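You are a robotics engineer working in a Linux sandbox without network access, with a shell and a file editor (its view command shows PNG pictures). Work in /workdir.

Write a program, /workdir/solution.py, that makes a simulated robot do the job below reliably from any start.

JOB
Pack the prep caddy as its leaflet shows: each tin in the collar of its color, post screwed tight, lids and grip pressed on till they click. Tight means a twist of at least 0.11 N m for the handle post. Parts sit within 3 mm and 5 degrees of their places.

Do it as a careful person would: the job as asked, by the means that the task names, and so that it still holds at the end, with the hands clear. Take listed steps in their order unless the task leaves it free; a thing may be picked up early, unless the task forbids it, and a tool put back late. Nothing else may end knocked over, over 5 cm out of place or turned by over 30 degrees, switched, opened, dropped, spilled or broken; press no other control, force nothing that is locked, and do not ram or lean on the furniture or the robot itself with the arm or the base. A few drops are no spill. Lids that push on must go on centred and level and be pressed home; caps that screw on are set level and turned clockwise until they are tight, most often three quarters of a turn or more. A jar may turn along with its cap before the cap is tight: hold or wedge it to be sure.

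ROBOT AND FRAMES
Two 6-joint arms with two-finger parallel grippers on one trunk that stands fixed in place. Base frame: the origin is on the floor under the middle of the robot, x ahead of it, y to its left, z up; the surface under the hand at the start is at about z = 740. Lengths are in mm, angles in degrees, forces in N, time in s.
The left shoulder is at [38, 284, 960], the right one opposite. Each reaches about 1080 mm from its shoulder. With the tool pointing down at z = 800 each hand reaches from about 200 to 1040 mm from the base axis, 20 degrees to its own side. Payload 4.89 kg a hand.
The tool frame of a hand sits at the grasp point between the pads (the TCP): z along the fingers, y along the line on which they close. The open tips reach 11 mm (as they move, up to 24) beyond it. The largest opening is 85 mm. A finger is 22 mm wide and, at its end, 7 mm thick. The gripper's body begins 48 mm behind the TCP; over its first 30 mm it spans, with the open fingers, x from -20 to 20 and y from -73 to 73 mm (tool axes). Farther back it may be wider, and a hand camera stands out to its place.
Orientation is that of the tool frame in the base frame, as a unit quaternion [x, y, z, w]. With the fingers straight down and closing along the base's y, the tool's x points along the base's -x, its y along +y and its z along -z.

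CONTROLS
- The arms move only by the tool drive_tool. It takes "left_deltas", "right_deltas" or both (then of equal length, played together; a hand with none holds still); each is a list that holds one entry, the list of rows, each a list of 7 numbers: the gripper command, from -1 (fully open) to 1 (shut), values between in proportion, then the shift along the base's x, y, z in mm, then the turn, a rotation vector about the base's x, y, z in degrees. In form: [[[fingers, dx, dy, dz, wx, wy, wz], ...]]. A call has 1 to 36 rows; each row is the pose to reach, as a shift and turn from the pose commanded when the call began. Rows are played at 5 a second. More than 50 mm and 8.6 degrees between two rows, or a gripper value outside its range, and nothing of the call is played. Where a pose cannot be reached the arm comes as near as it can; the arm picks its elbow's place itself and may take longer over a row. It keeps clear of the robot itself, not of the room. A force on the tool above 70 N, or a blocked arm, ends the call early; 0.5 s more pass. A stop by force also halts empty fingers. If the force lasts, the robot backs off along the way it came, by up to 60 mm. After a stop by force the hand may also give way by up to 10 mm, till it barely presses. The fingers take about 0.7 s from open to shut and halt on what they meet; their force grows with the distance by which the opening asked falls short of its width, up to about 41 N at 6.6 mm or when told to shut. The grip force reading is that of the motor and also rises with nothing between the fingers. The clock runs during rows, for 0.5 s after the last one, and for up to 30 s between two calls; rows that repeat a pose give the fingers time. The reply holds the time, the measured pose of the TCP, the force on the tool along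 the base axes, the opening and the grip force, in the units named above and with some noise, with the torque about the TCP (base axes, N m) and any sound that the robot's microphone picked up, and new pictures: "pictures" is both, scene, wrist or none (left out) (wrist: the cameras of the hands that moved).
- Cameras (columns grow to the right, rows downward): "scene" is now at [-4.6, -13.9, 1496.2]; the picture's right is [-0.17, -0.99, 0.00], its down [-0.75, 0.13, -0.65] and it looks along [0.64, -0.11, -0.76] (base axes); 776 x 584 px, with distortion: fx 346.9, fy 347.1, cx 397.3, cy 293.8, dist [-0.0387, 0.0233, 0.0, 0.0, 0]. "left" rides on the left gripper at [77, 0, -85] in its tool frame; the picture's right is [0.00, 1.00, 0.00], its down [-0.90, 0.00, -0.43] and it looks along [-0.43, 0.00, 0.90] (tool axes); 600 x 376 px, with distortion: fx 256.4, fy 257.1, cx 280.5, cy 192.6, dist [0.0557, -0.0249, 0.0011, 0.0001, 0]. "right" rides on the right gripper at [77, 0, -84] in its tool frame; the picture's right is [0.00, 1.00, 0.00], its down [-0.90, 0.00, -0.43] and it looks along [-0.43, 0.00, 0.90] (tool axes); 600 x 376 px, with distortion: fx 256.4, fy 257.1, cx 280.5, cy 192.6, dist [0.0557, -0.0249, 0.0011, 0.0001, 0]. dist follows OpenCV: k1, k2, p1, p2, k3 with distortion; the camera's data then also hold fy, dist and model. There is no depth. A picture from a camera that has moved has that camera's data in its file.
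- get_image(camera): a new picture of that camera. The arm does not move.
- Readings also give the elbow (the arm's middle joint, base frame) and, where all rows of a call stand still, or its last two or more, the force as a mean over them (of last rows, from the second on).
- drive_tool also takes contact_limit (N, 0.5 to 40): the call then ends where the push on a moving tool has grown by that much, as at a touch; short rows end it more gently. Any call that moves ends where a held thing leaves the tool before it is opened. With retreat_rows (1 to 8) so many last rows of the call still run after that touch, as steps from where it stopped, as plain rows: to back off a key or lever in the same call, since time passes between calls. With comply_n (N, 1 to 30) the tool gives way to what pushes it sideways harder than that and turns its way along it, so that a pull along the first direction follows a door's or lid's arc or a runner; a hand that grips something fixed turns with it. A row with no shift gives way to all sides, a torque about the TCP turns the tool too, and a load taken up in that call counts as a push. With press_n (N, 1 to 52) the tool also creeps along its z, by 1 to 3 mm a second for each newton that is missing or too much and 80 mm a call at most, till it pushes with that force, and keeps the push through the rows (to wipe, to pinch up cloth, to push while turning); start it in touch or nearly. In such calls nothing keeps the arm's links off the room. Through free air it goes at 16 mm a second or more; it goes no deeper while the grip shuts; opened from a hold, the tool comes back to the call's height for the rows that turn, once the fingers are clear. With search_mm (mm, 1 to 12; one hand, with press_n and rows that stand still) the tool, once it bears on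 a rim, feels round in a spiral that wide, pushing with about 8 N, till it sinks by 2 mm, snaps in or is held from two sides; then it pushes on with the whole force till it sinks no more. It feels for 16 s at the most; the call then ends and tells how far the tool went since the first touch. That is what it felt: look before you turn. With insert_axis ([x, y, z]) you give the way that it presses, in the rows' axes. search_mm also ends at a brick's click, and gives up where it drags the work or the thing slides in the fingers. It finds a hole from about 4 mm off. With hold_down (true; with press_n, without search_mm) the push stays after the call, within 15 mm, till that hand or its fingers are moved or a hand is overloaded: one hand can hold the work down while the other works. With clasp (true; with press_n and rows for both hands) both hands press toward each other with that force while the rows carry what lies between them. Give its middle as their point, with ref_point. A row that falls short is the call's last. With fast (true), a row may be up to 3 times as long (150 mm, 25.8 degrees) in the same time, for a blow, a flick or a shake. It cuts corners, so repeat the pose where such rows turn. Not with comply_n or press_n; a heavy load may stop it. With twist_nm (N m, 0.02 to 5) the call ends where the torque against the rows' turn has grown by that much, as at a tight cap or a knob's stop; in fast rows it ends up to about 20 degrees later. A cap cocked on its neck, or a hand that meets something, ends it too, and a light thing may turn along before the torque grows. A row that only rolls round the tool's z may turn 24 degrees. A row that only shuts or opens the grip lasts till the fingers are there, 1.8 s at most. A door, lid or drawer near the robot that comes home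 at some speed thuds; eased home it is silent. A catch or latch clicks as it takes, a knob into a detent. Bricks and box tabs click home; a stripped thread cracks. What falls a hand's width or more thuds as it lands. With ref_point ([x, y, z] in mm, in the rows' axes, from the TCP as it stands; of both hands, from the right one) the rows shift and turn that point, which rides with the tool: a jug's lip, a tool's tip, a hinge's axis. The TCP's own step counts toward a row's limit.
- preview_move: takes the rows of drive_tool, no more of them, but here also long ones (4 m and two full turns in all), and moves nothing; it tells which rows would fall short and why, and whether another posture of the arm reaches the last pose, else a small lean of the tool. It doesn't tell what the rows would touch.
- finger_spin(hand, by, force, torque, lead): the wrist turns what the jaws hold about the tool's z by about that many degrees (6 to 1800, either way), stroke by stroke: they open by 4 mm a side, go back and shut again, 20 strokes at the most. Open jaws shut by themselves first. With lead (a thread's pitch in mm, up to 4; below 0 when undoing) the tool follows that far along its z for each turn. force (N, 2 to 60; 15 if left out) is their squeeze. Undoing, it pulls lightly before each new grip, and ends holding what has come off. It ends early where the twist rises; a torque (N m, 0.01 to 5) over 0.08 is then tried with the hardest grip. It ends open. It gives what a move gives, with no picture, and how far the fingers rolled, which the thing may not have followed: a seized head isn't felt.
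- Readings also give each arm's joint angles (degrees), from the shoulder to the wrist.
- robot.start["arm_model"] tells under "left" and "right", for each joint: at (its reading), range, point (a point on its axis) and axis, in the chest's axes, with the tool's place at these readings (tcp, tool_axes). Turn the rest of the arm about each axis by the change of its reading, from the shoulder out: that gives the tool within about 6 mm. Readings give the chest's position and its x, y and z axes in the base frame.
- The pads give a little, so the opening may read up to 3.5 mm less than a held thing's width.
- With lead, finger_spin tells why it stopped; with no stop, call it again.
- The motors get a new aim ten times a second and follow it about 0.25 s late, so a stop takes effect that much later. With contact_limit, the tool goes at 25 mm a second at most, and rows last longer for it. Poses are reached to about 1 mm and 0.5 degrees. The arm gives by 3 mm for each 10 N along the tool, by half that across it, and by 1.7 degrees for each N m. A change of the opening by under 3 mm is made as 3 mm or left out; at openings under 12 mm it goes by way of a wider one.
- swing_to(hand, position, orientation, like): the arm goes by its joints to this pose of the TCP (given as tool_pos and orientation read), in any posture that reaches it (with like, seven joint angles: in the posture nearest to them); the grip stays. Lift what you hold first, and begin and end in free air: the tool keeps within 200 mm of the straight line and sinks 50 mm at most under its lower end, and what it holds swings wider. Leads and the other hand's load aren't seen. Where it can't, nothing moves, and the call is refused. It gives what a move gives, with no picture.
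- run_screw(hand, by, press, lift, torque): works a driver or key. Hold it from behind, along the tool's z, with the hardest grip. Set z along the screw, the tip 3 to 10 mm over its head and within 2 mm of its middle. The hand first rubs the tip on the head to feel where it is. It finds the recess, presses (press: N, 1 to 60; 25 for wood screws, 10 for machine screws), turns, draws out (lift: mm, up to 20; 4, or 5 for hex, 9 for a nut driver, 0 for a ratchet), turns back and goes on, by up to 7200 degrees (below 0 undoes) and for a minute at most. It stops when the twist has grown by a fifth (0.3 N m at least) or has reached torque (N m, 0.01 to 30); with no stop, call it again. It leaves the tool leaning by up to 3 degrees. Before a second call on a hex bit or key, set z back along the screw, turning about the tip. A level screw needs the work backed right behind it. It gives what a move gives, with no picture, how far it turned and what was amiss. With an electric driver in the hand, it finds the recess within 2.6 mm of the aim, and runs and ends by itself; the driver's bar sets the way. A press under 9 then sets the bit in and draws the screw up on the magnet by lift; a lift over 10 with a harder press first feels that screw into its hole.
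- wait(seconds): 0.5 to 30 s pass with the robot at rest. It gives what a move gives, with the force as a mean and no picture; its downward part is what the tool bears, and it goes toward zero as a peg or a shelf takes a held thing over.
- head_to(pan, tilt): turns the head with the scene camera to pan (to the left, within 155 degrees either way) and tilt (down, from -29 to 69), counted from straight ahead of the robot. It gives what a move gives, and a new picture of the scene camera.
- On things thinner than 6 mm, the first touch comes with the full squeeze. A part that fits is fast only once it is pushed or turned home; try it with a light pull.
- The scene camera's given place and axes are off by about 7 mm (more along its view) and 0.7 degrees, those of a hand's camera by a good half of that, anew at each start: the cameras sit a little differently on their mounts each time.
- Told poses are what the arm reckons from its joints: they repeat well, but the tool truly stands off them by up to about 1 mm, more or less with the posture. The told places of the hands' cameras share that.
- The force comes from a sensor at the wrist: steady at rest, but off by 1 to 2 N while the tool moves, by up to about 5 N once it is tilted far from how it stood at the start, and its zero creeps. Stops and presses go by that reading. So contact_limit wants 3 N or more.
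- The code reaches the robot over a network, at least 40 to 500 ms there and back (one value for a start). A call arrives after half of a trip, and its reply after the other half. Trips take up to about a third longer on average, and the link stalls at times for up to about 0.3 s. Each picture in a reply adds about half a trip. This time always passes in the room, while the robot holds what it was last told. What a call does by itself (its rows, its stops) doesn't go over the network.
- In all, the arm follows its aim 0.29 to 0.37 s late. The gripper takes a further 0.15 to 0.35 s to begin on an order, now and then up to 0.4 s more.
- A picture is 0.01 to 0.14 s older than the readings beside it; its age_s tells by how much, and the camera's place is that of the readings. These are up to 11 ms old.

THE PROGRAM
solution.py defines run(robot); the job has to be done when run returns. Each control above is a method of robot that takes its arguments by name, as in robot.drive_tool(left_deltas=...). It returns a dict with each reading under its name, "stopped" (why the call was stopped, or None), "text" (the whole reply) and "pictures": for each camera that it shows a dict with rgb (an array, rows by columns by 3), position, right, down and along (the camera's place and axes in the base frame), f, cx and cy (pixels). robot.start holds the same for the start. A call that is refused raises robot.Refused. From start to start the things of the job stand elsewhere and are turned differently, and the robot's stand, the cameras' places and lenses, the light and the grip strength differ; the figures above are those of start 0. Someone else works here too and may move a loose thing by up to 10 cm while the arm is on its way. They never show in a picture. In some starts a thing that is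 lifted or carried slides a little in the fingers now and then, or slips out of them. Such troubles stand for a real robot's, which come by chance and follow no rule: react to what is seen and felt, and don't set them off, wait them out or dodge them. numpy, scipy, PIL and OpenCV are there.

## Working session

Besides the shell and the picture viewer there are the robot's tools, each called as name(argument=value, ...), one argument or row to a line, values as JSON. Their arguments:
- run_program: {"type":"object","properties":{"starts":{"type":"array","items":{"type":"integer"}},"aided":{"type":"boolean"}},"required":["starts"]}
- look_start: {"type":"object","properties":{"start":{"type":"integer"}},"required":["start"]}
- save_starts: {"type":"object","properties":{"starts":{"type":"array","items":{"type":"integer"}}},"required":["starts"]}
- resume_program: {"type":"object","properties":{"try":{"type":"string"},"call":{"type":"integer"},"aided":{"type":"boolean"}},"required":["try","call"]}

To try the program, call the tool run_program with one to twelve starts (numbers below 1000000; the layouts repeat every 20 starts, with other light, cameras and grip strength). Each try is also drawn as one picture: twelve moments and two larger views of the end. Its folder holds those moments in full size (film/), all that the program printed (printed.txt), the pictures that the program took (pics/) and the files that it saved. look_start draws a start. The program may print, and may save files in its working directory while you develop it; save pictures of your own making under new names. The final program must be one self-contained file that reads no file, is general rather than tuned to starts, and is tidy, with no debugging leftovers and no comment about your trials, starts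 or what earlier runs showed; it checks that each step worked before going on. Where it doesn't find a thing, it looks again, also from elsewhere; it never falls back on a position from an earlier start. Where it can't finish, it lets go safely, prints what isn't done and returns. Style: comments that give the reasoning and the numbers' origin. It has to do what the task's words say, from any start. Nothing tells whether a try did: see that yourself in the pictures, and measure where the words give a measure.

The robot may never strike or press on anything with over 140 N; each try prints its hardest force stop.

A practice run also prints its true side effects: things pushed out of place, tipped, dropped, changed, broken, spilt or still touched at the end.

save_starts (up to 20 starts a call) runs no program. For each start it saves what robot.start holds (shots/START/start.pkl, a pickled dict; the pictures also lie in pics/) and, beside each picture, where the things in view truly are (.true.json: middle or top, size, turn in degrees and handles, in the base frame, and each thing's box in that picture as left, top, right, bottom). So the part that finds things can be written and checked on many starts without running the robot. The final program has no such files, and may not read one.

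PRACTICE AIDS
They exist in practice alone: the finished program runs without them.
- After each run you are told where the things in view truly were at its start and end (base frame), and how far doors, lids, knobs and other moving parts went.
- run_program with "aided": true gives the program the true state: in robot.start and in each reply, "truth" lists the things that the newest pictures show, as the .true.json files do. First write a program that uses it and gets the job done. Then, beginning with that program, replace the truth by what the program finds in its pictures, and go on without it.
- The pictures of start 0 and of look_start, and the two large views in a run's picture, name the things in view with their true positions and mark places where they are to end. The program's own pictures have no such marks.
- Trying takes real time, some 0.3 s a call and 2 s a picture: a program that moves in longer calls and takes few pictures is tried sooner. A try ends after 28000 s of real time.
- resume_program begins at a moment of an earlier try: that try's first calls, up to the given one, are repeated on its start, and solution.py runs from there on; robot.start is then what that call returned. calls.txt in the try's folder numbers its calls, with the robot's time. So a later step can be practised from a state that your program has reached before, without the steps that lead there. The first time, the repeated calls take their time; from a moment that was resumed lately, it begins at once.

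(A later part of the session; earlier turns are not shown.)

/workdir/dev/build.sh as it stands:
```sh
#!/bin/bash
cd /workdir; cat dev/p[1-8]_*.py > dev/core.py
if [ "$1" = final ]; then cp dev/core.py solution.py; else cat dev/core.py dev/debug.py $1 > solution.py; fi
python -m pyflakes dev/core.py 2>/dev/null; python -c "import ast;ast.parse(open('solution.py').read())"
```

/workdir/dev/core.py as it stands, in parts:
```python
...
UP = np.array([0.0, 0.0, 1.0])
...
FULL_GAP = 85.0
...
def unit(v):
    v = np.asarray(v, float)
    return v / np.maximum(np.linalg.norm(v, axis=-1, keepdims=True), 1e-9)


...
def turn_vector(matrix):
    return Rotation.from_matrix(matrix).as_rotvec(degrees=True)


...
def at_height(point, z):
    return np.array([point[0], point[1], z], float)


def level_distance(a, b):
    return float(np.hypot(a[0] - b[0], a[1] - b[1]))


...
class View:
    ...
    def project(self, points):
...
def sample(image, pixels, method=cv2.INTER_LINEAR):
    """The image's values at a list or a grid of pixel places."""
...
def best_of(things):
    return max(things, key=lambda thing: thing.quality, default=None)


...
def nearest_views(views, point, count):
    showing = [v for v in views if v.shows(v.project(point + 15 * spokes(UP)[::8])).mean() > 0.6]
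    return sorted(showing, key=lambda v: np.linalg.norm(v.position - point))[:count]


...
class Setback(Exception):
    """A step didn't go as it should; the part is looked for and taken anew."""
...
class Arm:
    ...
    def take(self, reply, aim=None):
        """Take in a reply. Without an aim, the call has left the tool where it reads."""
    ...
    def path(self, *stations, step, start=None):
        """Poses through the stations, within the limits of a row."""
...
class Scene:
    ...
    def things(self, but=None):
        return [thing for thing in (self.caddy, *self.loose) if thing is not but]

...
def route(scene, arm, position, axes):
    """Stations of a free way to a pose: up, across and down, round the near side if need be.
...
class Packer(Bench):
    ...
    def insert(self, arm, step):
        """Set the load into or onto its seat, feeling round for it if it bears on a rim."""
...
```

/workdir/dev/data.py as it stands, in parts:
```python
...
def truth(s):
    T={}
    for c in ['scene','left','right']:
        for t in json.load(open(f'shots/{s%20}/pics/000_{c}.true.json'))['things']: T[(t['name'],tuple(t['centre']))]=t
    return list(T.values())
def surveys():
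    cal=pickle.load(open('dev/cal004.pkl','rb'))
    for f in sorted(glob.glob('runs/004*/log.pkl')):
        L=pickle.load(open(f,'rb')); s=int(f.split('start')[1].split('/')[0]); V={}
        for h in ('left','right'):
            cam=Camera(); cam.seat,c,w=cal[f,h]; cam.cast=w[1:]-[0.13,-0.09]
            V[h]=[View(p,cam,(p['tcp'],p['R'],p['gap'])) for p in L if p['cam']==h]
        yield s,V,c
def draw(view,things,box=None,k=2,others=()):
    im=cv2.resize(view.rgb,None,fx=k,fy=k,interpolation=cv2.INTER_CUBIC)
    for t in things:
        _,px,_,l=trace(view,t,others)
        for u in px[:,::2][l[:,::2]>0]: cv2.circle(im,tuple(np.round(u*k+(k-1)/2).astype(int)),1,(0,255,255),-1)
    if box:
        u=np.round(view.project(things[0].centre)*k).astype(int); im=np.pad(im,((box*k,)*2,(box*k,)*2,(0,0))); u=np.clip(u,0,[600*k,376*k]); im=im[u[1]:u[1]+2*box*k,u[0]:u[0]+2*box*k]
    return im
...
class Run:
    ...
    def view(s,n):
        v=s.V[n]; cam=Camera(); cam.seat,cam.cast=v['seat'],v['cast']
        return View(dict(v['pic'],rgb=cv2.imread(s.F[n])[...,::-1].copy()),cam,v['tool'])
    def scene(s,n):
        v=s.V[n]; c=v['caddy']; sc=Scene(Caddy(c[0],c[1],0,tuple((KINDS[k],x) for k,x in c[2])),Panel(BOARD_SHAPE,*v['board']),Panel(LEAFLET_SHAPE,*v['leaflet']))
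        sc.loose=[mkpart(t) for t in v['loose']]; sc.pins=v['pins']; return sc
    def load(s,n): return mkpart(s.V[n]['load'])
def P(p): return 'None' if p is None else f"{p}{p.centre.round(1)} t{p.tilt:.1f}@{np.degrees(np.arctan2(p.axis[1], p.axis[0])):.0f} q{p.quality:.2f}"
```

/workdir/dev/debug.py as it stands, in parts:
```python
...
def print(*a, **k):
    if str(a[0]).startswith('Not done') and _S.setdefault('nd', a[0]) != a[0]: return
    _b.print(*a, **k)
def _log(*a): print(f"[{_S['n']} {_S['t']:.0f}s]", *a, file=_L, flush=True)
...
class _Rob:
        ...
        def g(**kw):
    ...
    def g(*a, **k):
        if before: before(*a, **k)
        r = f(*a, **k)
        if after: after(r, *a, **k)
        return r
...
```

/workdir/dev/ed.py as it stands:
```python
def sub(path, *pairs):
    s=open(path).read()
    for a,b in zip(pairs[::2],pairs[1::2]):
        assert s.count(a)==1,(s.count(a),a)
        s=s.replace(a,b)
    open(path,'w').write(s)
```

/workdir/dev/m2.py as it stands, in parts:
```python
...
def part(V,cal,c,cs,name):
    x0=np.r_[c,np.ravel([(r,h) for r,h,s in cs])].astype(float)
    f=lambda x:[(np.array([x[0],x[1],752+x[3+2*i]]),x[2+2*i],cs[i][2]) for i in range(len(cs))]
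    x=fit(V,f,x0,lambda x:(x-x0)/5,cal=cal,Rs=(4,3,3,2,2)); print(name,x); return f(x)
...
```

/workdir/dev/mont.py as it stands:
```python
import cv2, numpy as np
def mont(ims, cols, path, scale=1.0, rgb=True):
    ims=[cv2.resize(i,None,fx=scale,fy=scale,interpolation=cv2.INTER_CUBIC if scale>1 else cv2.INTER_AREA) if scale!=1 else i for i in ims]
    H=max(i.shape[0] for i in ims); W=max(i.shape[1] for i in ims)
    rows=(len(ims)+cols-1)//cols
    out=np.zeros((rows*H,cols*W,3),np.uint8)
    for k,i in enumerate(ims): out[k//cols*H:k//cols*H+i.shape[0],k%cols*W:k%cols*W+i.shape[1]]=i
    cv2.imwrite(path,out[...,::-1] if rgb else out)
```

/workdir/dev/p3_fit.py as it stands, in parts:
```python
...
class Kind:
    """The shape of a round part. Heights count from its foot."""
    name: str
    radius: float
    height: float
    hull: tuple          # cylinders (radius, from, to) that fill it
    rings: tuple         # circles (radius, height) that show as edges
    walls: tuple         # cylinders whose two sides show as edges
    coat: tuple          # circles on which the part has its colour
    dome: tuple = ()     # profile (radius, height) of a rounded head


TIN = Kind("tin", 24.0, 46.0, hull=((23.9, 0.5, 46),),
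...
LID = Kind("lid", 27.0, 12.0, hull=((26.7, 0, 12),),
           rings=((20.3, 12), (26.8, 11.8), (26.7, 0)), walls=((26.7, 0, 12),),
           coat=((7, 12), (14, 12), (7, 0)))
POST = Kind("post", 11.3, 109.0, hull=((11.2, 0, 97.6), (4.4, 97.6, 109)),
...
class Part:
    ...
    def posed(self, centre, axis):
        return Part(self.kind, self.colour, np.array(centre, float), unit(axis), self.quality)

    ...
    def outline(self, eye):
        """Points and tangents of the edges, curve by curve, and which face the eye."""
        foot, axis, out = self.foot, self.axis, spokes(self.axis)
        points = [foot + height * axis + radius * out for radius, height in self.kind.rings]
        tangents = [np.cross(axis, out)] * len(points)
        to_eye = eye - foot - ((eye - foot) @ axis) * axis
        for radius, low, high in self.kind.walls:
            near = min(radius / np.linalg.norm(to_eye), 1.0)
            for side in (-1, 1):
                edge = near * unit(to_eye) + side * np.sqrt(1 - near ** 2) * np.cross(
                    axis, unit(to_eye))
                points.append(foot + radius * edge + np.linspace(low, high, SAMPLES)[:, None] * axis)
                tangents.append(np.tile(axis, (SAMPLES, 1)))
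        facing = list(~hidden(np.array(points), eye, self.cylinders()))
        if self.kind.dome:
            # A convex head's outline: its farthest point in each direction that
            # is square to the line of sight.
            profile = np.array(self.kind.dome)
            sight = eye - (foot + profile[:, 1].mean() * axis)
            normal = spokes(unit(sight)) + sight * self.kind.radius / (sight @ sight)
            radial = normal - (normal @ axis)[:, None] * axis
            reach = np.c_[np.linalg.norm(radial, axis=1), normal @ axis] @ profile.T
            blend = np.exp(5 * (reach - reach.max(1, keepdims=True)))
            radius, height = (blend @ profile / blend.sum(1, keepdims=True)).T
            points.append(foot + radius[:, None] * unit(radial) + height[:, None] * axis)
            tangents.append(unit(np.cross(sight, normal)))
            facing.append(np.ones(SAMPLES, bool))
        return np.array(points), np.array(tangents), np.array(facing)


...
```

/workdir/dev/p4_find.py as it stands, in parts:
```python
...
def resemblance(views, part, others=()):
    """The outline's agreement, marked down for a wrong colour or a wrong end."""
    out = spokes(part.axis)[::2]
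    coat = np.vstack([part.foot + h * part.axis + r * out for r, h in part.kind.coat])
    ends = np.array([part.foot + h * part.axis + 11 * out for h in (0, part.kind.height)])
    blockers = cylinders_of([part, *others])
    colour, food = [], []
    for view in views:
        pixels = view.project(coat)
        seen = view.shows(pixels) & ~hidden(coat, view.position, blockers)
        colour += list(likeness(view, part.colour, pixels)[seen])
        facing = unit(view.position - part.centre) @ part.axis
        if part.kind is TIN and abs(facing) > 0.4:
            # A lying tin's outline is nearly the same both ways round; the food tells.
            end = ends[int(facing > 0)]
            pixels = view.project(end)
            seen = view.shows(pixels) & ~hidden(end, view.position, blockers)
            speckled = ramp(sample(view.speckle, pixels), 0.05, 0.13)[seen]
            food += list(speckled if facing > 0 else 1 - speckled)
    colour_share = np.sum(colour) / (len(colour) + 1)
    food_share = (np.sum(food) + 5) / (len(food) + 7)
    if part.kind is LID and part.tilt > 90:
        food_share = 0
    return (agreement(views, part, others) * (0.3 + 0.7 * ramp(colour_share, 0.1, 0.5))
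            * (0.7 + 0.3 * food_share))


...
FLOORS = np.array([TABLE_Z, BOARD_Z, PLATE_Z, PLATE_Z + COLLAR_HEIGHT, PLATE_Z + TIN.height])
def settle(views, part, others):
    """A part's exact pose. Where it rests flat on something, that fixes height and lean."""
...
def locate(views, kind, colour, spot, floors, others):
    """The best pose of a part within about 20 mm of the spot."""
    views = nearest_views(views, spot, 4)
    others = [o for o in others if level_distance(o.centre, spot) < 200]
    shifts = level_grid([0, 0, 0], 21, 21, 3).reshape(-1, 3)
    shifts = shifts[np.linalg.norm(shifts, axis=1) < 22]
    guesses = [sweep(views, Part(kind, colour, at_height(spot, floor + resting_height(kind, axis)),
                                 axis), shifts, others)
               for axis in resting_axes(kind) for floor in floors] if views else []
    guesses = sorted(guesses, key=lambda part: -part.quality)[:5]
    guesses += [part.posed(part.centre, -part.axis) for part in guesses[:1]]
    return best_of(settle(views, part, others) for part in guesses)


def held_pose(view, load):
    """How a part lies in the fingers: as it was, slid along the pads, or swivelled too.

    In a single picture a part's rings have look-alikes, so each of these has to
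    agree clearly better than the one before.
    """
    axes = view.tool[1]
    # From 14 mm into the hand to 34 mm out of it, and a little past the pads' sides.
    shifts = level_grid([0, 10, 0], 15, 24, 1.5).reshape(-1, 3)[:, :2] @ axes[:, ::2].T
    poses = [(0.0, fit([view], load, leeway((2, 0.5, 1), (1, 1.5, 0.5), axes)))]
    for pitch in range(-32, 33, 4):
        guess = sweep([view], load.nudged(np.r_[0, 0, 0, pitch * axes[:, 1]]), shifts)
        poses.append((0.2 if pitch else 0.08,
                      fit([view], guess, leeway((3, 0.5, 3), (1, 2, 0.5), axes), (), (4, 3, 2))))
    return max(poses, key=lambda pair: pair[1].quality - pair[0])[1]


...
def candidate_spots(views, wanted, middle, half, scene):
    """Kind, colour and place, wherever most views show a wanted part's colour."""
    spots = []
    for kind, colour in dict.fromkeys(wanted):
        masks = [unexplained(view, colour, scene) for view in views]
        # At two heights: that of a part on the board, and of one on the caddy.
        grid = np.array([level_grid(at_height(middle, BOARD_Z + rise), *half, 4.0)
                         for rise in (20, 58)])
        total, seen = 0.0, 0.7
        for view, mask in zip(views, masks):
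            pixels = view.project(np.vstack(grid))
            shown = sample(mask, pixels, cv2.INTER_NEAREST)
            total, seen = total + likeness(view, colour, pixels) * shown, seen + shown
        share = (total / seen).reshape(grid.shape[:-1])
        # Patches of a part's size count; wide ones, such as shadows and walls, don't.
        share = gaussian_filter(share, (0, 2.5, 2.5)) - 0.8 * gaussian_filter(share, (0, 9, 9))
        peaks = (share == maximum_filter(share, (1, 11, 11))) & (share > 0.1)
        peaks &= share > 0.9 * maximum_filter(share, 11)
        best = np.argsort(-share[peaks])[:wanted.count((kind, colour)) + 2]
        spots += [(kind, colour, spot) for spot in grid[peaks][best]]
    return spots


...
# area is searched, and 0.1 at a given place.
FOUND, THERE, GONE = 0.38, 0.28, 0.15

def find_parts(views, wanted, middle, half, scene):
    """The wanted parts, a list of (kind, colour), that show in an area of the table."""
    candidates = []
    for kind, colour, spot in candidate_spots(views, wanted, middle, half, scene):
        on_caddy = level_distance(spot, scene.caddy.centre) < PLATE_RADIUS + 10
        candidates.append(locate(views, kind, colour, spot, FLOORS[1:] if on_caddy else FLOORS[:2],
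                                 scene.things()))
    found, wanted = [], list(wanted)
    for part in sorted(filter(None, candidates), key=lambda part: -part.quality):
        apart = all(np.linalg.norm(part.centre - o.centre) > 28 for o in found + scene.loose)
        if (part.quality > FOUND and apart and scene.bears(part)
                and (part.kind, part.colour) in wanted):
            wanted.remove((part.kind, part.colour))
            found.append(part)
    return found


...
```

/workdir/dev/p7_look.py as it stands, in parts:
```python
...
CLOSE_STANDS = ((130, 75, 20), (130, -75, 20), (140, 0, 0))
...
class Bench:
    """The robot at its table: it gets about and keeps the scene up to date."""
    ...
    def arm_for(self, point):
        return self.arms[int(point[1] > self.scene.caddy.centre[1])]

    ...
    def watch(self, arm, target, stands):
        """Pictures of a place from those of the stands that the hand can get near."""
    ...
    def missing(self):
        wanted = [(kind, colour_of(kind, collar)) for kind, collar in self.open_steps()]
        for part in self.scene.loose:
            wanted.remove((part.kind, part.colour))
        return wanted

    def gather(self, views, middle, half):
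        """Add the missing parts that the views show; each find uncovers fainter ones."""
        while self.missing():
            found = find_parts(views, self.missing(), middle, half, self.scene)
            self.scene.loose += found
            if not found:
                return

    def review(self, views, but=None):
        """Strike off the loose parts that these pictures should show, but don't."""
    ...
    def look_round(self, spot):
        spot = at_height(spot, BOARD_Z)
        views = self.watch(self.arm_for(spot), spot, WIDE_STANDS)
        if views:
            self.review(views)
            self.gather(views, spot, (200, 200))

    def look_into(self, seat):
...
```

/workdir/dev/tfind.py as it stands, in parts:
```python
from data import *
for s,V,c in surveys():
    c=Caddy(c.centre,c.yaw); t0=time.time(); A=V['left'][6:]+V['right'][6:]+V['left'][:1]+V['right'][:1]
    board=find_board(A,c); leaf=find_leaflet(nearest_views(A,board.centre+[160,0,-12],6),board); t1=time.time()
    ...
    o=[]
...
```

```bash
cd /workdir && cat > /tmp/e.py <<'E'
import sys; sys.path.insert(0,'dev')
from ed import sub
sub('dev/p3_fit.py','''    dome: tuple = ()     # profile (radius, height) of a rounded head
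''','''    dome: tuple = ()     # profile (radius, height) of a rounded head
    inside: tuple = ()   # circles that show only through its open foot
''','coat=((7, 12), (14, 12), (7, 0)))','coat=((7, 12), (14, 12), (7, 0)), inside=((19.8, 10),))',
'''        if self.kind.dome:
''','''        for radius, height in self.kind.inside:
            points.append(foot + height * axis + radius * out)
            tangents.append(np.cross(axis, out))
            below = max((foot - eye) @ axis, 0)
            crossing = points[-1] + (eye - points[-1]) * height / (below + height)
            # The skirt is 2.5 mm thick.
            facing.append((below > 0) & (np.linalg.norm(crossing - foot, axis=1)
                                         < self.kind.radius - 2.5))
        if self.kind.dome:
''')
sub('dev/p4_find.py','''    if part.kind is LID and part.tilt > 90:
        food_share = 0
''','')
E
python /tmp/e.py; dev/build.sh
cat > dev/tflip.py <<'E'
import sys,re; sys.path.insert(0,'dev')
from data import *
for s in (40,43,46):
    r=Run(f'011_start{s}'); L=open(r.dir+'/log.txt').read()
    for m in re.finditer(r'\[(\d+) \d+s\] (ON EDGE|FLIPPED)',L):
      for k in ((0,3) if m.group(2)=='FLIPPED' else (0,)):
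        N=[n for n in r.V if n>int(m.group(1))][k:k+3]; V=[r.view(n) for n in N]; sc=r.scene(N[0]); g=sc.loose.pop()
        t=min((t for t in r.V[N[0]]['truth'] if 'centre' in t),key=lambda t:np.linalg.norm(t['centre']-g.centre))
        F=find_parts(V,[(g.kind,g.colour)],g.centre,(200,200),sc)
        print(s,k,t['centre'],t['tilt'],[(P(f),round(settle(V,f.posed(f.centre,-f.axis),[]).quality,2)) for f in F] or ('MISS',P(locate(V,g.kind,g.colour,g.centre,FLOORS[:2],[]))))
E
python dev/tflip.py & python dev/tfind.py | grep -v board | cut -c1-260; wait
```

```text
40 0 [421.0, 174.0, 763.0] 92 [('purple tin[421.6 173.4 764. ] t90.0@59 q0.55', np.float64(0.24))]
40 0 [423.0, 174.0, 763.0] 180 ('MISS', 'purple tin[422.5 173.4 763. ] t180.0@14 q0.67')
40 3 [423.0, 174.0, 763.0] 180 ('MISS', 'purple tin[422.8 173.2 763. ] t180.0@107 q0.52')
43 0 [431.0, -319.0, 746.0] 180 [('lid[ 430.1 -318.9  746. ] t180.0@-20 q0.63', np.float64(0.51))]
43 0 [561.0, 175.0, 776.0] 90 [('yellow tin[560.8 174.6 776. ] t90.0@0 q0.59', np.float64(0.27))]
43 0 [560.0, 172.0, 775.0] 180 ('MISS', 'yellow tin[559.5 170.5 775. ] t180.0@69 q0.65')
43 3 [560.0, 172.0, 775.0] 180 ('MISS', 'yellow tin[559.8 170.  775. ] t180.0@100 q0.39')
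46 0 [476.0, -308.0, 767.0] 90 [('lid[ 475.7 -307.2  767. ] t90.0@61 q0.60', np.float64(0.45))]
46 0 [472.0, -306.0, 746.0] 180 [('lid[ 471.  -305.1  746. ] t180.0@-47 q0.64', np.float64(0.51))]
46 3 [472.0, -306.0, 746.0] 180 [('lid[ 471.4 -305.5  746. ] t180.0@12 q0.71', np.float64(0.58))]
46 0 [470.0, 195.0, 764.0] 90 [('purple tin[470.7 195.5 764. ] t90.0@0 q0.59', np.float64(0.26))]
46 0 [479.0, 195.0, 763.0] 180 ('MISS', 'purple tin[479.5 195.1 763. ] t180.0@61 q0.69')
46 3 [479.0, 195.0, 763.0] 180 ('MISS', 'purple tin[479.5 195.4 763. ] t180.0@96 q0.51')
    oni 1.4/0/0.71 pob 0.9/0/0.69 chi 1.4/0/0.72 bea 1.6/2/0.44[ 0.99  0.16 -0.  ] gar 1.1/0/0.62 lid 1.2/139/0.57 lid 0.4/0/0.59 lid 0.6/0/0.60 lid 0.6/1/0.62 lid 0.4/0/0.64 pos 0.5/0/0.68 gri 0.6/0/0.71 29.7
    oni 1.1/-0/0.70 pob 0.4/0/0.80 chi 0.4/0/0.71 bea 0.3/0/0.62 gar 0.5/0/0.65 lid 0.4/0/0.54 lid 0.8/0/0.57 lid 1.0/1/0.63 lid 0.6/0/0.61 lid 0.9/0/0.66 pos 0.8/0/0.73 gri 0.8/0/0.74 30.2
    oni 0.8/0/0.65 pob 0.8/0/0.71 chi 4.4/2/0.42[ 1.  0. -0.] bea 0.9/0/0.65 gar 0.8/0/0.67 lid 0.9/0/0.59 lid 0.4/0/0.60 lid 0.4/0/0.62 lid 0.9/0/0.60 lid 0.8/0/0.62 pos 0.6/0/0.69 gri 0.8/0/0.72 31.5
    oni 0.6/0/0.76 pob 0.9/0/0.72 chi 0.9/0/0.71 bea 1.2/0/0.49[ 1.   -0.09 -0.  ] gar 0.9/0/0.66 lid 1.1/-5/0.62 lid 0.5/0/0.52 lid 0.3/0/0.61 lid 0.5/0/0.61 lid 0.4/0/0.66 pos 0.6/0/0.72 gri 0.7/0/0.74 30.0
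    oni 0.9/0/0.68 pob 0.8/0/0.70 chi 0.4/0/0.75 bea 1.3/-2/0.46[-1.   -0.07 -0.  ] gar 0.3/0/0.62 lid 0.9/0/0.56 lid 0.8/0/0.56 lid 0.6/0/0.63 lid 0.7/0/0.66 lid 0.9/0/0.65 pos 0.8/0/0.64 gri 1.1/0/0.75 27.2
    oni 0.7/-1/0.67 pob 0.4/0/0.72 chi 0.4/0/0.73 bea 1.8/-2/0.49[-0.01  1.   -0.  ] gar 0.9/0/0.63 lid 0.3/0/0.52 lid 0.5/-13/0.59 lid 0.3/0/0.60 lid 0.6/0/0.61 lid 0.5/0/0.65 pos 0.5/0/0.70 gri 0.5/0/0.72 32.8
    oni 0.2/0/0.70 pob 0.7/0/0.79 chi 1.5/-3/0.74 bea 0.2/0/0.69 gar 0.1/0/0.66 lid 1.1/0/0.58 lid 0.6/0/0.62 lid 0.9/0/0.60 lid 0.8/-0/0.65 lid 0.9/0/0.62 pos 1.3/0/0.71 gri 1.0/0/0.73 30.3
    oni 0.2/0/0.74 pob 0.7/0/0.81 chi 0.6/-1/0.76 bea 0.3/0/0.64 gar 0.4/0/0.67 lid 0.5/0/0.59 lid 0.6/0/0.60 lid 0.3/0/0.60 lid 0.3/0/0.65 lid 1.1/0/0.61 pos 0.6/0/0.70 gri 0.7/0/0.73 27.7
```

```bash
cd /workdir && cat > /tmp/e.py <<'E'
import sys; sys.path.insert(0,'dev')
from ed import sub
sub('dev/p4_find.py','''    guesses += [part.posed(part.centre, -part.axis) for part in guesses[:1]]
    return best_of(settle(views, part, others) for part in guesses)
''','''    best = best_of(settle(views, part, others) for part in guesses)
    # The rough search can hardly tell a part's two ends apart.
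    return best and best_of([best, settle(views, best.posed(best.centre, -best.axis), others)])
''','(share > 0.1)','(share > 0.02)','-part.quality)[:5]','-part.quality)[:6]')
E
python /tmp/e.py; dev/build.sh
python dev/tflip.py | grep " 180 " | cut -c1-130 & python dev/tfind.py | grep -v board | sed -E 's/[a-z]{3} (0\.[0-9]|1\.[0-4])\/-?[012]\/0\.[5-8][0-9] //g'; wait
```

```text
40 0 [423.0, 174.0, 763.0] 180 ('MISS', 'purple tin[422.5 173.4 763. ] t180.0@14 q0.67')
40 3 [423.0, 174.0, 763.0] 180 ('MISS', 'purple tin[422.8 173.2 763. ] t180.0@107 q0.52')
43 0 [431.0, -319.0, 746.0] 180 [('lid[ 430.1 -318.9  746. ] t180.0@-20 q0.63', np.float64(0.51))]
43 0 [560.0, 172.0, 775.0] 180 [('yellow tin[559.5 170.4 775. ] t180.0@81 q0.65', np.float64(0.18))]
43 3 [560.0, 172.0, 775.0] 180 ('MISS', 'yellow tin[559.8 170.  775. ] t180.0@100 q0.39')
46 0 [472.0, -306.0, 746.0] 180 [('lid[ 471.  -305.1  746. ] t180.0@-47 q0.64', np.float64(0.51))]
46 3 [472.0, -306.0, 746.0] 180 [('lid[ 471.4 -305.5  746. ] t180.0@12 q0.71', np.float64(0.58))]
46 0 [479.0, 195.0, 763.0] 180 ('MISS', 'purple tin[479.5 195.1 763. ] t180.0@61 q0.69')
46 3 [479.0, 195.0, 763.0] 180 [('purple tin[479.5 195.3 763. ] t180.0@93 q0.51', np.float64(0.15))]
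    bea 1.6/2/0.44[ 0.99  0.16 -0.  ] lid 1.2/139/0.57 31.9
    34.2
    chi 4.4/2/0.42[ 1.  0. -0.] 37.0
    bea 1.2/0/0.49[ 1.   -0.09 -0.  ] lid 1.1/-5/0.62 31.8
    bea 1.3/-2/0.46[-1.   -0.07 -0.  ] 29.5
    bea 1.8/-2/0.49[-0.01  1.   -0.  ] lid 0.5/-13/0.59 37.0
    chi 1.5/-3/0.74 33.8
    32.3
```

```bash
cd /workdir && cat > /tmp/a.py <<'E'
import sys,re; sys.path.insert(0,'dev')
from data import *
for s,V,c in surveys():
    A=V['left'][6:]+V['right'][6:]+V['left'][:1]+V['right'][:1]
    t=[t for t in truth(s) if 'lid' in t['name']][0]; print(t['centre'],t['tilt'])
    p=locate(A,LID,'glass',np.array(t['centre']),FLOORS[:2],[]); W=nearest_views(A,p.centre,4)
    q=settle(W,p.posed(p.centre,-p.axis),[]); print(P(p),P(q))
    rows=[np.hstack([draw(v,[x],40,3) for v in W]) for x in (p,q)]
    break
for s,N in ((40,(108,110,112,114,116,118)),(46,(149,151,153))):
  r=Run(f'011_start{s}')
  for n in N:
    if n not in r.V: continue
    v=r.view(n); g=r.scene(n).loose[-1]; t=min((t for t in r.V[n]['truth'] if 'centre' in t),key=lambda t:np.linalg.norm(t['centre']-g.centre)); c=np.array(t['centre'])
    pt=c+24*unit(at_height(v.position-c,0))-2*UP
    print(s,n,(sample(v.tones,v.project(pt[None]))-v.neutral)[0])
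cv2.imwrite('/tmp/a.png',np.vstack(rows)[...,::-1])
E
python /tmp/a.py
```

```text
[626.0, -264.0, 756.0] 22
lid[ 626.6 -263.9  754.9] t158.8@1 q0.57 lid[ 626.6 -263.9  755. ] t21.6@180 q0.56
40 108 [-0.25  0.56  0.58]
40 110 [-0.54  0.49  0.31]
40 112 [-0.37  0.33  0.23]
40 114 [-0.18  0.39  0.3 ]
40 116 [-0.47  0.41  0.3 ]
40 118 [-0.37  0.27 -0.07]
46 149 [-0.26  0.53  0.58]
46 151 [-0.56  0.49  0.32]
46 153 [-0.38  0.29  0.22]
```

View /tmp/a.png

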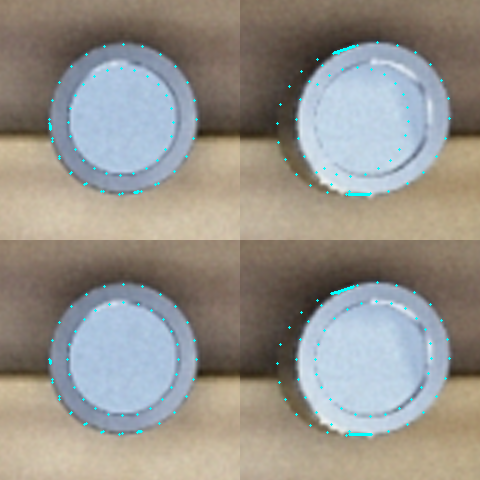

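```bash
cd /workdir && cat > /tmp/e.py <<'E'
import sys; sys.path.insert(0,'dev')
from ed import sub
sub('dev/p4_find.py','''            * (0.7 + 0.3 * food_share))
''','''            * np.interp(food_share, (0.2, 0.5, 1.0), (0.4, 0.85, 1.0)) * usual)
''','''    food_share = (np.sum(food) + 5) / (len(food) + 7)
''','''    food_share = (np.sum(food) + 5) / (len(food) + 7)
    usual = 0.93 if part.tilt > 110 else 1.0        # few parts land on their heads
''','within about 20 mm of the spot','within about 30 mm of the spot','21, 21, 3).reshape','30, 30, 3).reshape','axis=1) < 22]','axis=1) < 31]',
'''    return max(poses, key=lambda pair: pair[1].quality - pair[0])[1]
''','''    held = max(poses, key=lambda pair: pair[1].quality - pair[0])[1]
    # From this near, it also shows if the part's ends were mistaken.
    flipped = held.posed(held.centre, -held.axis)
    return flipped if resemblance([view], flipped) > resemblance([view], held) + 0.1 else held
''')
E
python /tmp/e.py; dev/build.sh
cat > /tmp/a.py <<'E'
import sys,re; sys.path.insert(0,'dev')
from data import *
G={};M=[]
for d in sorted(glob.glob('runs/009_*')+glob.glob('runs/01[01]_*')):
    r=Run(d.split('/')[1]); N=list(r.V)
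    for i,(n,v) in enumerate(r.V.items()):
        if v['load']:
            view=r.view(n); h=held_pose(view,r.load(n)); f=h.posed(h.centre,-h.axis)
            wrong=held_pose(view,r.load(n).posed(r.load(n).centre,-r.load(n).axis))
            G.setdefault(str(h),[]).append((resemblance([view],h)-resemblance([view],f),h.axis@r.load(n).axis<0,wrong.axis@h.axis>0))
        elif i>2 and all('inspect' in r.V[m]['where'] for m in N[i-2:i+1]):
            V=[r.view(m) for m in N[i-2:i+1]]; sc=r.scene(n); p=min(sc.loose,key=lambda p:level_distance(p.centre,V[-1].tool[0]))
            t=min((t for t in v['truth'] if 'centre' in t),key=lambda t:np.linalg.norm(t['centre']-p.centre))
            a=locate(V,p.kind,p.colour,p.centre,[p.floor],sc.things(p)); b=settle(V,a.posed(a.centre,-a.axis),sc.things(p))
            M.append(f"{str(a)[:5]} {t['tilt']}/{a.tilt:.0f} {a.quality:.2f}-{b.quality:.2f}")
for k,x in G.items(): x=np.array(x); print(k,len(x),np.percentile(x[:,0],[0,10,50]),x[:,1:].sum(0))
print(', '.join(sorted(M)))
E
python dev/tflip.py | grep "tin" | grep " 180 " | cut -c1-130 & python /tmp/a.py; wait
```

```text
40 0 [423.0, 174.0, 763.0] 180 [('purple tin[422.5 173.4 763. ] t180.0@13 q0.62', np.float64(0.1))]
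40 3 [423.0, 174.0, 763.0] 180 [('purple tin[422.8 173.2 763. ] t180.0@111 q0.48', np.float64(0.08))]
43 0 [560.0, 172.0, 775.0] 180 [('yellow tin[559.5 170.5 775. ] t180.0@82 q0.60', np.float64(0.1))]
43 3 [560.0, 172.0, 775.0] 180 ('MISS', 'yellow tin[559.8 170.  775. ] t180.0@100 q0.36')
46 0 [479.0, 195.0, 763.0] 180 [('purple tin[479.5 195.1 763. ] t180.0@57 q0.64', np.float64(0.11))]
46 3 [479.0, 195.0, 763.0] 180 [('purple tin[479.5 195.4 763. ] t180.0@96 q0.47', np.float64(0.08))]
yellow tin 19 [0.1  0.41 0.57] [ 0. 18.]
white tin 20 [0.06 0.27 0.47] [ 0. 13.]
purple tin 23 [0.09 0.14 0.61] [ 0. 17.]
red tin 15 [0.45 0.59 0.63] [ 0. 13.]
green tin 13 [0.6  0.62 0.64] [ 0. 12.]
lid 65 [0.09 0.13 0.19] [ 0. 61.]
post 12 [0.49 0.5  0.51] [0. 0.]
grip 12 [0.26 0.28 0.33] [0. 0.]
lid 17/16 0.53-0.49, lid 17/17 0.53-0.49, lid 18/18 0.56-0.52, lid 18/18 0.62-0.44, lid 19/18 0.60-0.42, lid 19/18 0.63-0.41, lid 19/19 0.60-0.42, lid 21/20 0.56-0.49, lid 22/21 0.54-0.48, lid 23/22 0.60-0.51, lid 23/22 0.60-0.51, lid 23/23 0.61-0.47, lid 26/25 0.57-0.47, purpl 19/19 0.68-0.22, purpl 22/21 0.71-0.23, purpl 23/23 0.76-0.28, purpl 23/23 0.76-0.29, purpl 90/90 0.52-0.48, purpl 90/90 0.54-0.49, purpl 90/90 0.63-0.23, purpl 90/90 0.65-0.23, purpl 92/90 0.58-0.22, purpl 92/90 0.59-0.22, red t 19/19 0.71-0.26, red t 21/21 0.70-0.25, red t 88/88 0.70-0.21, red t 88/90 0.54-0.46, white 20/19 0.67-0.22, white 21/19 0.69-0.24, white 88/90 0.48-0.14, white 88/90 0.48-0.32, white 88/90 0.49-0.33, white 90/90 0.49-0.31, white 90/90 0.51-0.17, white 92/90 0.50-0.16, white 92/90 0.52-0.33, white 92/91 0.56-0.17
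```

```bash
cd /workdir && cat > /tmp/e.py <<'E'
import sys; sys.path.insert(0,'dev')
from ed import sub
sub('dev/p4_find.py','''FOUND, THERE, GONE = 0.38, 0.28, 0.15''','''FOUND, THERE, MAYBE, GONE = 0.38, 0.28, 0.22, 0.15''','part.quality > FOUND and apart','part.quality > MAYBE and apart',
'that show in an area of the table','that seem to show in an area of the table')
sub('dev/p7_look.py','''        while self.missing():
            found = find_parts(views, self.missing(), middle, half, self.scene)
            self.scene.loose += found
            if not found:
                return
''','''        while True:
            found = find_parts(views, self.missing(), middle, half, self.scene)
            sure = [part for part in found if part.quality > FOUND]
            self.scene.loose += sure
            if not sure:
                break
        for part in found:
            close_ups = self.watch(self.arm_for(part.centre), part.centre, CLOSE_STANDS)
            self.scene.loose += [seen for seen in find_parts(
                close_ups, [(part.kind, part.colour)], part.centre, (60, 60), self.scene)
                if seen.quality > FOUND]
''')
sub('dev/p4_find.py','''    spots = []
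    for kind, colour in dict.fromkeys(wanted):''','''    spots = []
    for kind, colour in dict.fromkeys(wanted if views else ()):''')
sub('dev/p7_look.py','''        if views:
            self.review(views)
            self.gather(views, spot, (200, 200))
''','''        self.review(views)
        self.gather(views, spot, (200, 200))
''')
E
python /tmp/e.py
cat > dev/xdrop.py <<'E'

# forced drops somewhere along a carry, to exercise the recovery
_rng = np.random.default_rng(); _D = {'tin': 2, 'lid': 3, 'post': 2, 'grip': 2}; _travel = Bench.travel
def _drop_travel(s, arm, position, axes):
    k = arm.in_hand and arm.in_hand.kind.name
    if k and _D[k] and level_distance(arm.position, position) > 60 and (k in ('post', 'grip') or _rng.random() < 0.6):
        _D[k] -= 1
        poses = arm.path(*route(s.scene, arm, position, axes), step=30.0)[:30]
        n = int(_rng.integers(1, max(len(poses) - 3, 2))); p0, a0 = arm.aim; g = 1 - 2 * (arm.gap + 8) / FULL_GAP
        rows = [[float(x) for x in (1 if i < n else g, *(p - p0), *turn_vector(a @ a0.T))] for i, (p, a) in enumerate(poses[:n + 3])]
        arm.in_hand = None; arm.fingers = g
        arm.take(s.robot.drive_tool(**{f'{arm.name}_deltas': [rows]})); _log('DROP', k, arm.position)
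        raise Setback('forced drop')
    return _travel(s, arm, position, axes)
Bench.travel = _drop_travel
_print = print
def print(*a, **k):
    if not str(a[0]).startswith('Setback'): _print(*a, **k)
E
dev/build.sh dev/xdrop.py
```

```text
(no output)
```

run_program(
  starts=[40,42,44,45],
  aided=true,
)

```text
start 40: the program ran to its end; ended at 1145 s after 470 calls; force stops 0; side effects: none; picture: runs/012_start40/film.png
truly, at the start (base frame, mm): tin of diced onion middle [542.0, 223.0, 775.0], turned 20.0 degrees; tin of diced poblano middle [649.0, 117.0, 775.0], turned 137.0 degrees; tin of diced chile middle [623.0, 195.0, 775.0], turned -90.0 degrees; tin of white beans middle [756.0, 285.0, 775.0], turned -37.0 degrees; tin of minced garlic middle [553.0, 125.0, 775.0], turned -90.0 degrees; window lid middle [468.0, -233.0, 754.0], turned 174.0 degrees; window lid middle [474.0, -369.0, 755.0], turned -16.0 degrees; window lid middle [623.0, -280.0, 758.0], turned -90.0 degrees; window lid middle [558.0, -428.0, 754.0], turned 82.0 degrees; window lid middle [671.0, -365.0, 758.0], turned -34.0 degrees; handle post middle [708.0, -205.0, 806.0], turned -90.0 degrees; ball grip middle [713.0, -270.0, 769.0], turned -90.0 degrees; prep caddy middle [623.0, -45.0, 767.0], turned -90.0 degrees; bamboo prep board middle [623.0, -45.0, 752.0], turned -90.0 degrees; caddy leaflet middle [883.0, -30.0, 873.0], turned -90.0 degrees
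truly, at the end (base frame, mm): tin of diced onion middle [557.0, -44.0, 791.0], turned 20.0 degrees; tin of diced poblano middle [603.0, -108.0, 791.0], turned 137.0 degrees; tin of diced chile middle [677.0, -83.0, 791.0], turned -90.0 degrees; tin of white beans middle [677.0, -6.0, 791.0], turned -37.0 degrees; tin of minced garlic middle [604.0, 19.0, 791.0], turned -30.0 degrees; window lid middle [604.0, 19.0, 811.0], turned -167.0 degrees; window lid middle [677.0, -6.0, 811.0], turned -15.0 degrees; window lid middle [557.0, -44.0, 811.0], turned -90.0 degrees; window lid middle [677.0, -83.0, 811.0], turned 142.0 degrees; window lid middle [603.0, -108.0, 811.0], turned -22.0 degrees; handle post middle [623.0, -45.0, 823.0], turned -101.0 degrees; ball grip middle [623.0, -45.0, 884.0], turned -121.0 degrees
The caddy is packed.

start 42: the program ran to its end; ended at 2521 s after 941 calls; force stops 0; side effects: none; picture: runs/012_start42/film.png
truly, at the start (base frame, mm): tin of diced onion middle [831.0, 242.0, 775.0], turned 124.0 degrees; tin of diced poblano middle [864.0, 95.0, 775.0], turned 89.0 degrees; tin of diced chile middle [754.0, 215.0, 775.0], turned 97.0 degrees; tin of white beans middle [964.0, 184.0, 763.0], turned -81.0 degrees; tin of minced garlic middle [703.0, 75.0, 775.0], turned -90.0 degrees; window lid middle [626.0, -264.0, 756.0], turned 69.0 degrees; window lid middle [750.0, -336.0, 758.0], turned -164.0 degrees; window lid middle [658.0, -437.0, 758.0], turned -78.0 degrees; window lid middle [896.0, -467.0, 754.0], turned 147.0 degrees; window lid middle [886.0, -370.0, 758.0], turned 40.0 degrees; handle post middle [858.0, -255.0, 806.0], turned -90.0 degrees; ball grip middle [776.0, -264.0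, 769.0], turned -68.0 degrees; prep caddy middle [773.0, -95.0, 767.0], turned -90.0 degrees; bamboo prep board middle [773.0, -95.0, 752.0], turned -90.0 degrees
truly, at the end (base frame, mm): tin of diced onion middle [708.0, -95.0, 791.0], turned 123.0 degrees; tin of diced poblano middle [753.0, -157.0, 791.0], turned -37.0 degrees; tin of diced chile middle [827.0, -132.0, 791.0], turned 119.0 degrees; tin of white beans middle [826.0, -56.0, 791.0], turned 125.0 degrees; tin of minced garlic middle [753.0, -32.0, 791.0], turned -89.0 degrees; window lid middle [753.0, -157.0, 811.0], turned 72.0 degrees; window lid middle [826.0, -56.0, 811.0], turned -164.0 degrees; window lid middle [827.0, -132.0, 811.0], turned -78.0 degrees; window lid middle [753.0, -32.0, 811.0], turned 17.0 degrees; window lid middle [708.0, -95.0, 811.0], turned 40.0 degrees; handle post middle [676.0, -160.0, 778.0], turned 49.0 degrees; ball grip middle [776.0, -264.0, 769.0], turned -68.0 degrees
Not done: the post.

start 44: the program ran to its end; ended at 2122 s after 800 calls; force stops 0; side effects: none; picture: runs/012_start44/film.png
truly, at the start (base frame, mm): tin of diced onion middle [636.0, 396.0, 775.0], turned 63.0 degrees; tin of diced poblano middle [848.0, 225.0, 775.0], turned -90.0 degrees; tin of diced chile middle [773.0, 295.0, 775.0], turned -90.0 degrees; tin of white beans middle [933.0, 369.0, 769.0], turned -146.0 degrees; tin of minced garlic middle [703.0, 225.0, 775.0], turned -90.0 degrees; window lid middle [701.0, -166.0, 758.0], turned 90.0 degrees; window lid middle [688.0, -270.0, 758.0], turned 55.0 degrees; window lid middle [773.0, -180.0, 758.0], turned -90.0 degrees; window lid middle [782.0, -278.0, 758.0], turned 25.0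 degrees; window lid middle [885.0, -299.0, 758.0], turned -9.0 degrees; handle post middle [858.0, -105.0, 806.0], turned -90.0 degrees; ball grip middle [863.0, -170.0, 769.0], turned -90.0 degrees; prep caddy middle [773.0, 55.0, 767.0], turned -90.0 degrees; bamboo prep board middle [773.0, 55.0, 752.0], turned -90.0 degrees
truly, at the end (base frame, mm): tin of diced onion middle [708.0, 56.0, 791.0], turned 63.0 degrees; tin of diced poblano middle [754.0, -8.0, 791.0], turned 50.0 degrees; tin of diced chile middle [828.0, 20.0, 796.0], turned -96.0 degrees; tin of white beans middle [827.0, 94.0, 791.0], turned -148.0 degrees; tin of minced garlic middle [753.0, 119.0, 791.0], turned -74.0 degrees; window lid middle [753.0, 119.0, 811.0], turned 88.0 degrees; window lid middle [827.0, 94.0, 811.0], turned 79.0 degrees; window lid middle [829.0, 25.0, 815.0], turned -95.0 degrees; window lid middle [754.0, -8.0, 811.0], turned 29.0 degrees; window lid middle [708.0, 56.0, 811.0], turned -9.0 degrees; handle post middle [773.0, 55.0, 823.0], turned -82.0 degrees; ball grip middle [848.0, -88.0, 771.0], turned -164.0 degrees
Not done: the grip.

start 45: the program ran to its end; ended at 1464 s after 566 calls; force stops 0; side effects: none; picture: runs/012_start45/film.png
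truly, at the start (base frame, mm): tin of diced onion middle [604.0, 309.0, 775.0], turned -82.0 degrees; tin of diced poblano middle [656.0, 178.0, 775.0], turned -89.0 degrees; tin of diced chile middle [435.0, 229.0, 763.0], turned 88.0 degrees; tin of white beans middle [717.0, 275.0, 775.0], turned 36.0 degrees; tin of minced garlic middle [570.0, 200.0, 775.0], turned 160.0 degrees; window lid middle [630.0, -323.0, 758.0], turned -56.0 degrees; window lid middle [514.0, -238.0, 758.0], turned -14.0 degrees; window lid middle [705.0, -227.0, 758.0], turned -138.0 degrees; window lid middle [521.0, -343.0, 758.0], turned -76.0 degrees; window lid middle [708.0, -305.0, 758.0], turned -90.0 degrees; handle post middle [708.0, -155.0, 806.0], turned -90.0 degrees; ball grip middle [575.0, -162.0, 769.0], turned -153.0 degrees; prep caddy middle [623.0, 5.0, 767.0], turned -90.0 degrees; bamboo prep board middle [623.0, 5.0, 752.0], turned -90.0 degrees; caddy leaflet middle [868.0, 5.0, 873.0], turned -90.0 degrees
truly, at the end (base frame, mm): tin of diced onion middle [557.0, 5.0, 791.0], turned -147.0 degrees; tin of diced poblano middle [604.0, -57.0, 791.0], turned -89.0 degrees; tin of diced chile middle [677.0, -33.0, 791.0], turned 99.0 degrees; tin of white beans middle [677.0, 45.0, 791.0], turned -63.0 degrees; tin of minced garlic middle [603.0, 68.0, 791.0], turned 161.0 degrees; window lid middle [677.0, -33.0, 811.0], turned -56.0 degrees; window lid middle [557.0, 5.0, 811.0], turned -14.0 degrees; window lid middle [677.0, 45.0, 811.0], turned -139.0 degrees; window lid middle [604.0, -57.0, 811.0], turned -76.0 degrees; window lid middle [603.0, 68.0, 811.0], turned -90.0 degrees; handle post middle [623.0, 5.0, 823.0], turned -83.0 degrees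; ball grip middle [639.0, -321.0, 769.0], turned 29.0 degrees
Not done: the grip.
```

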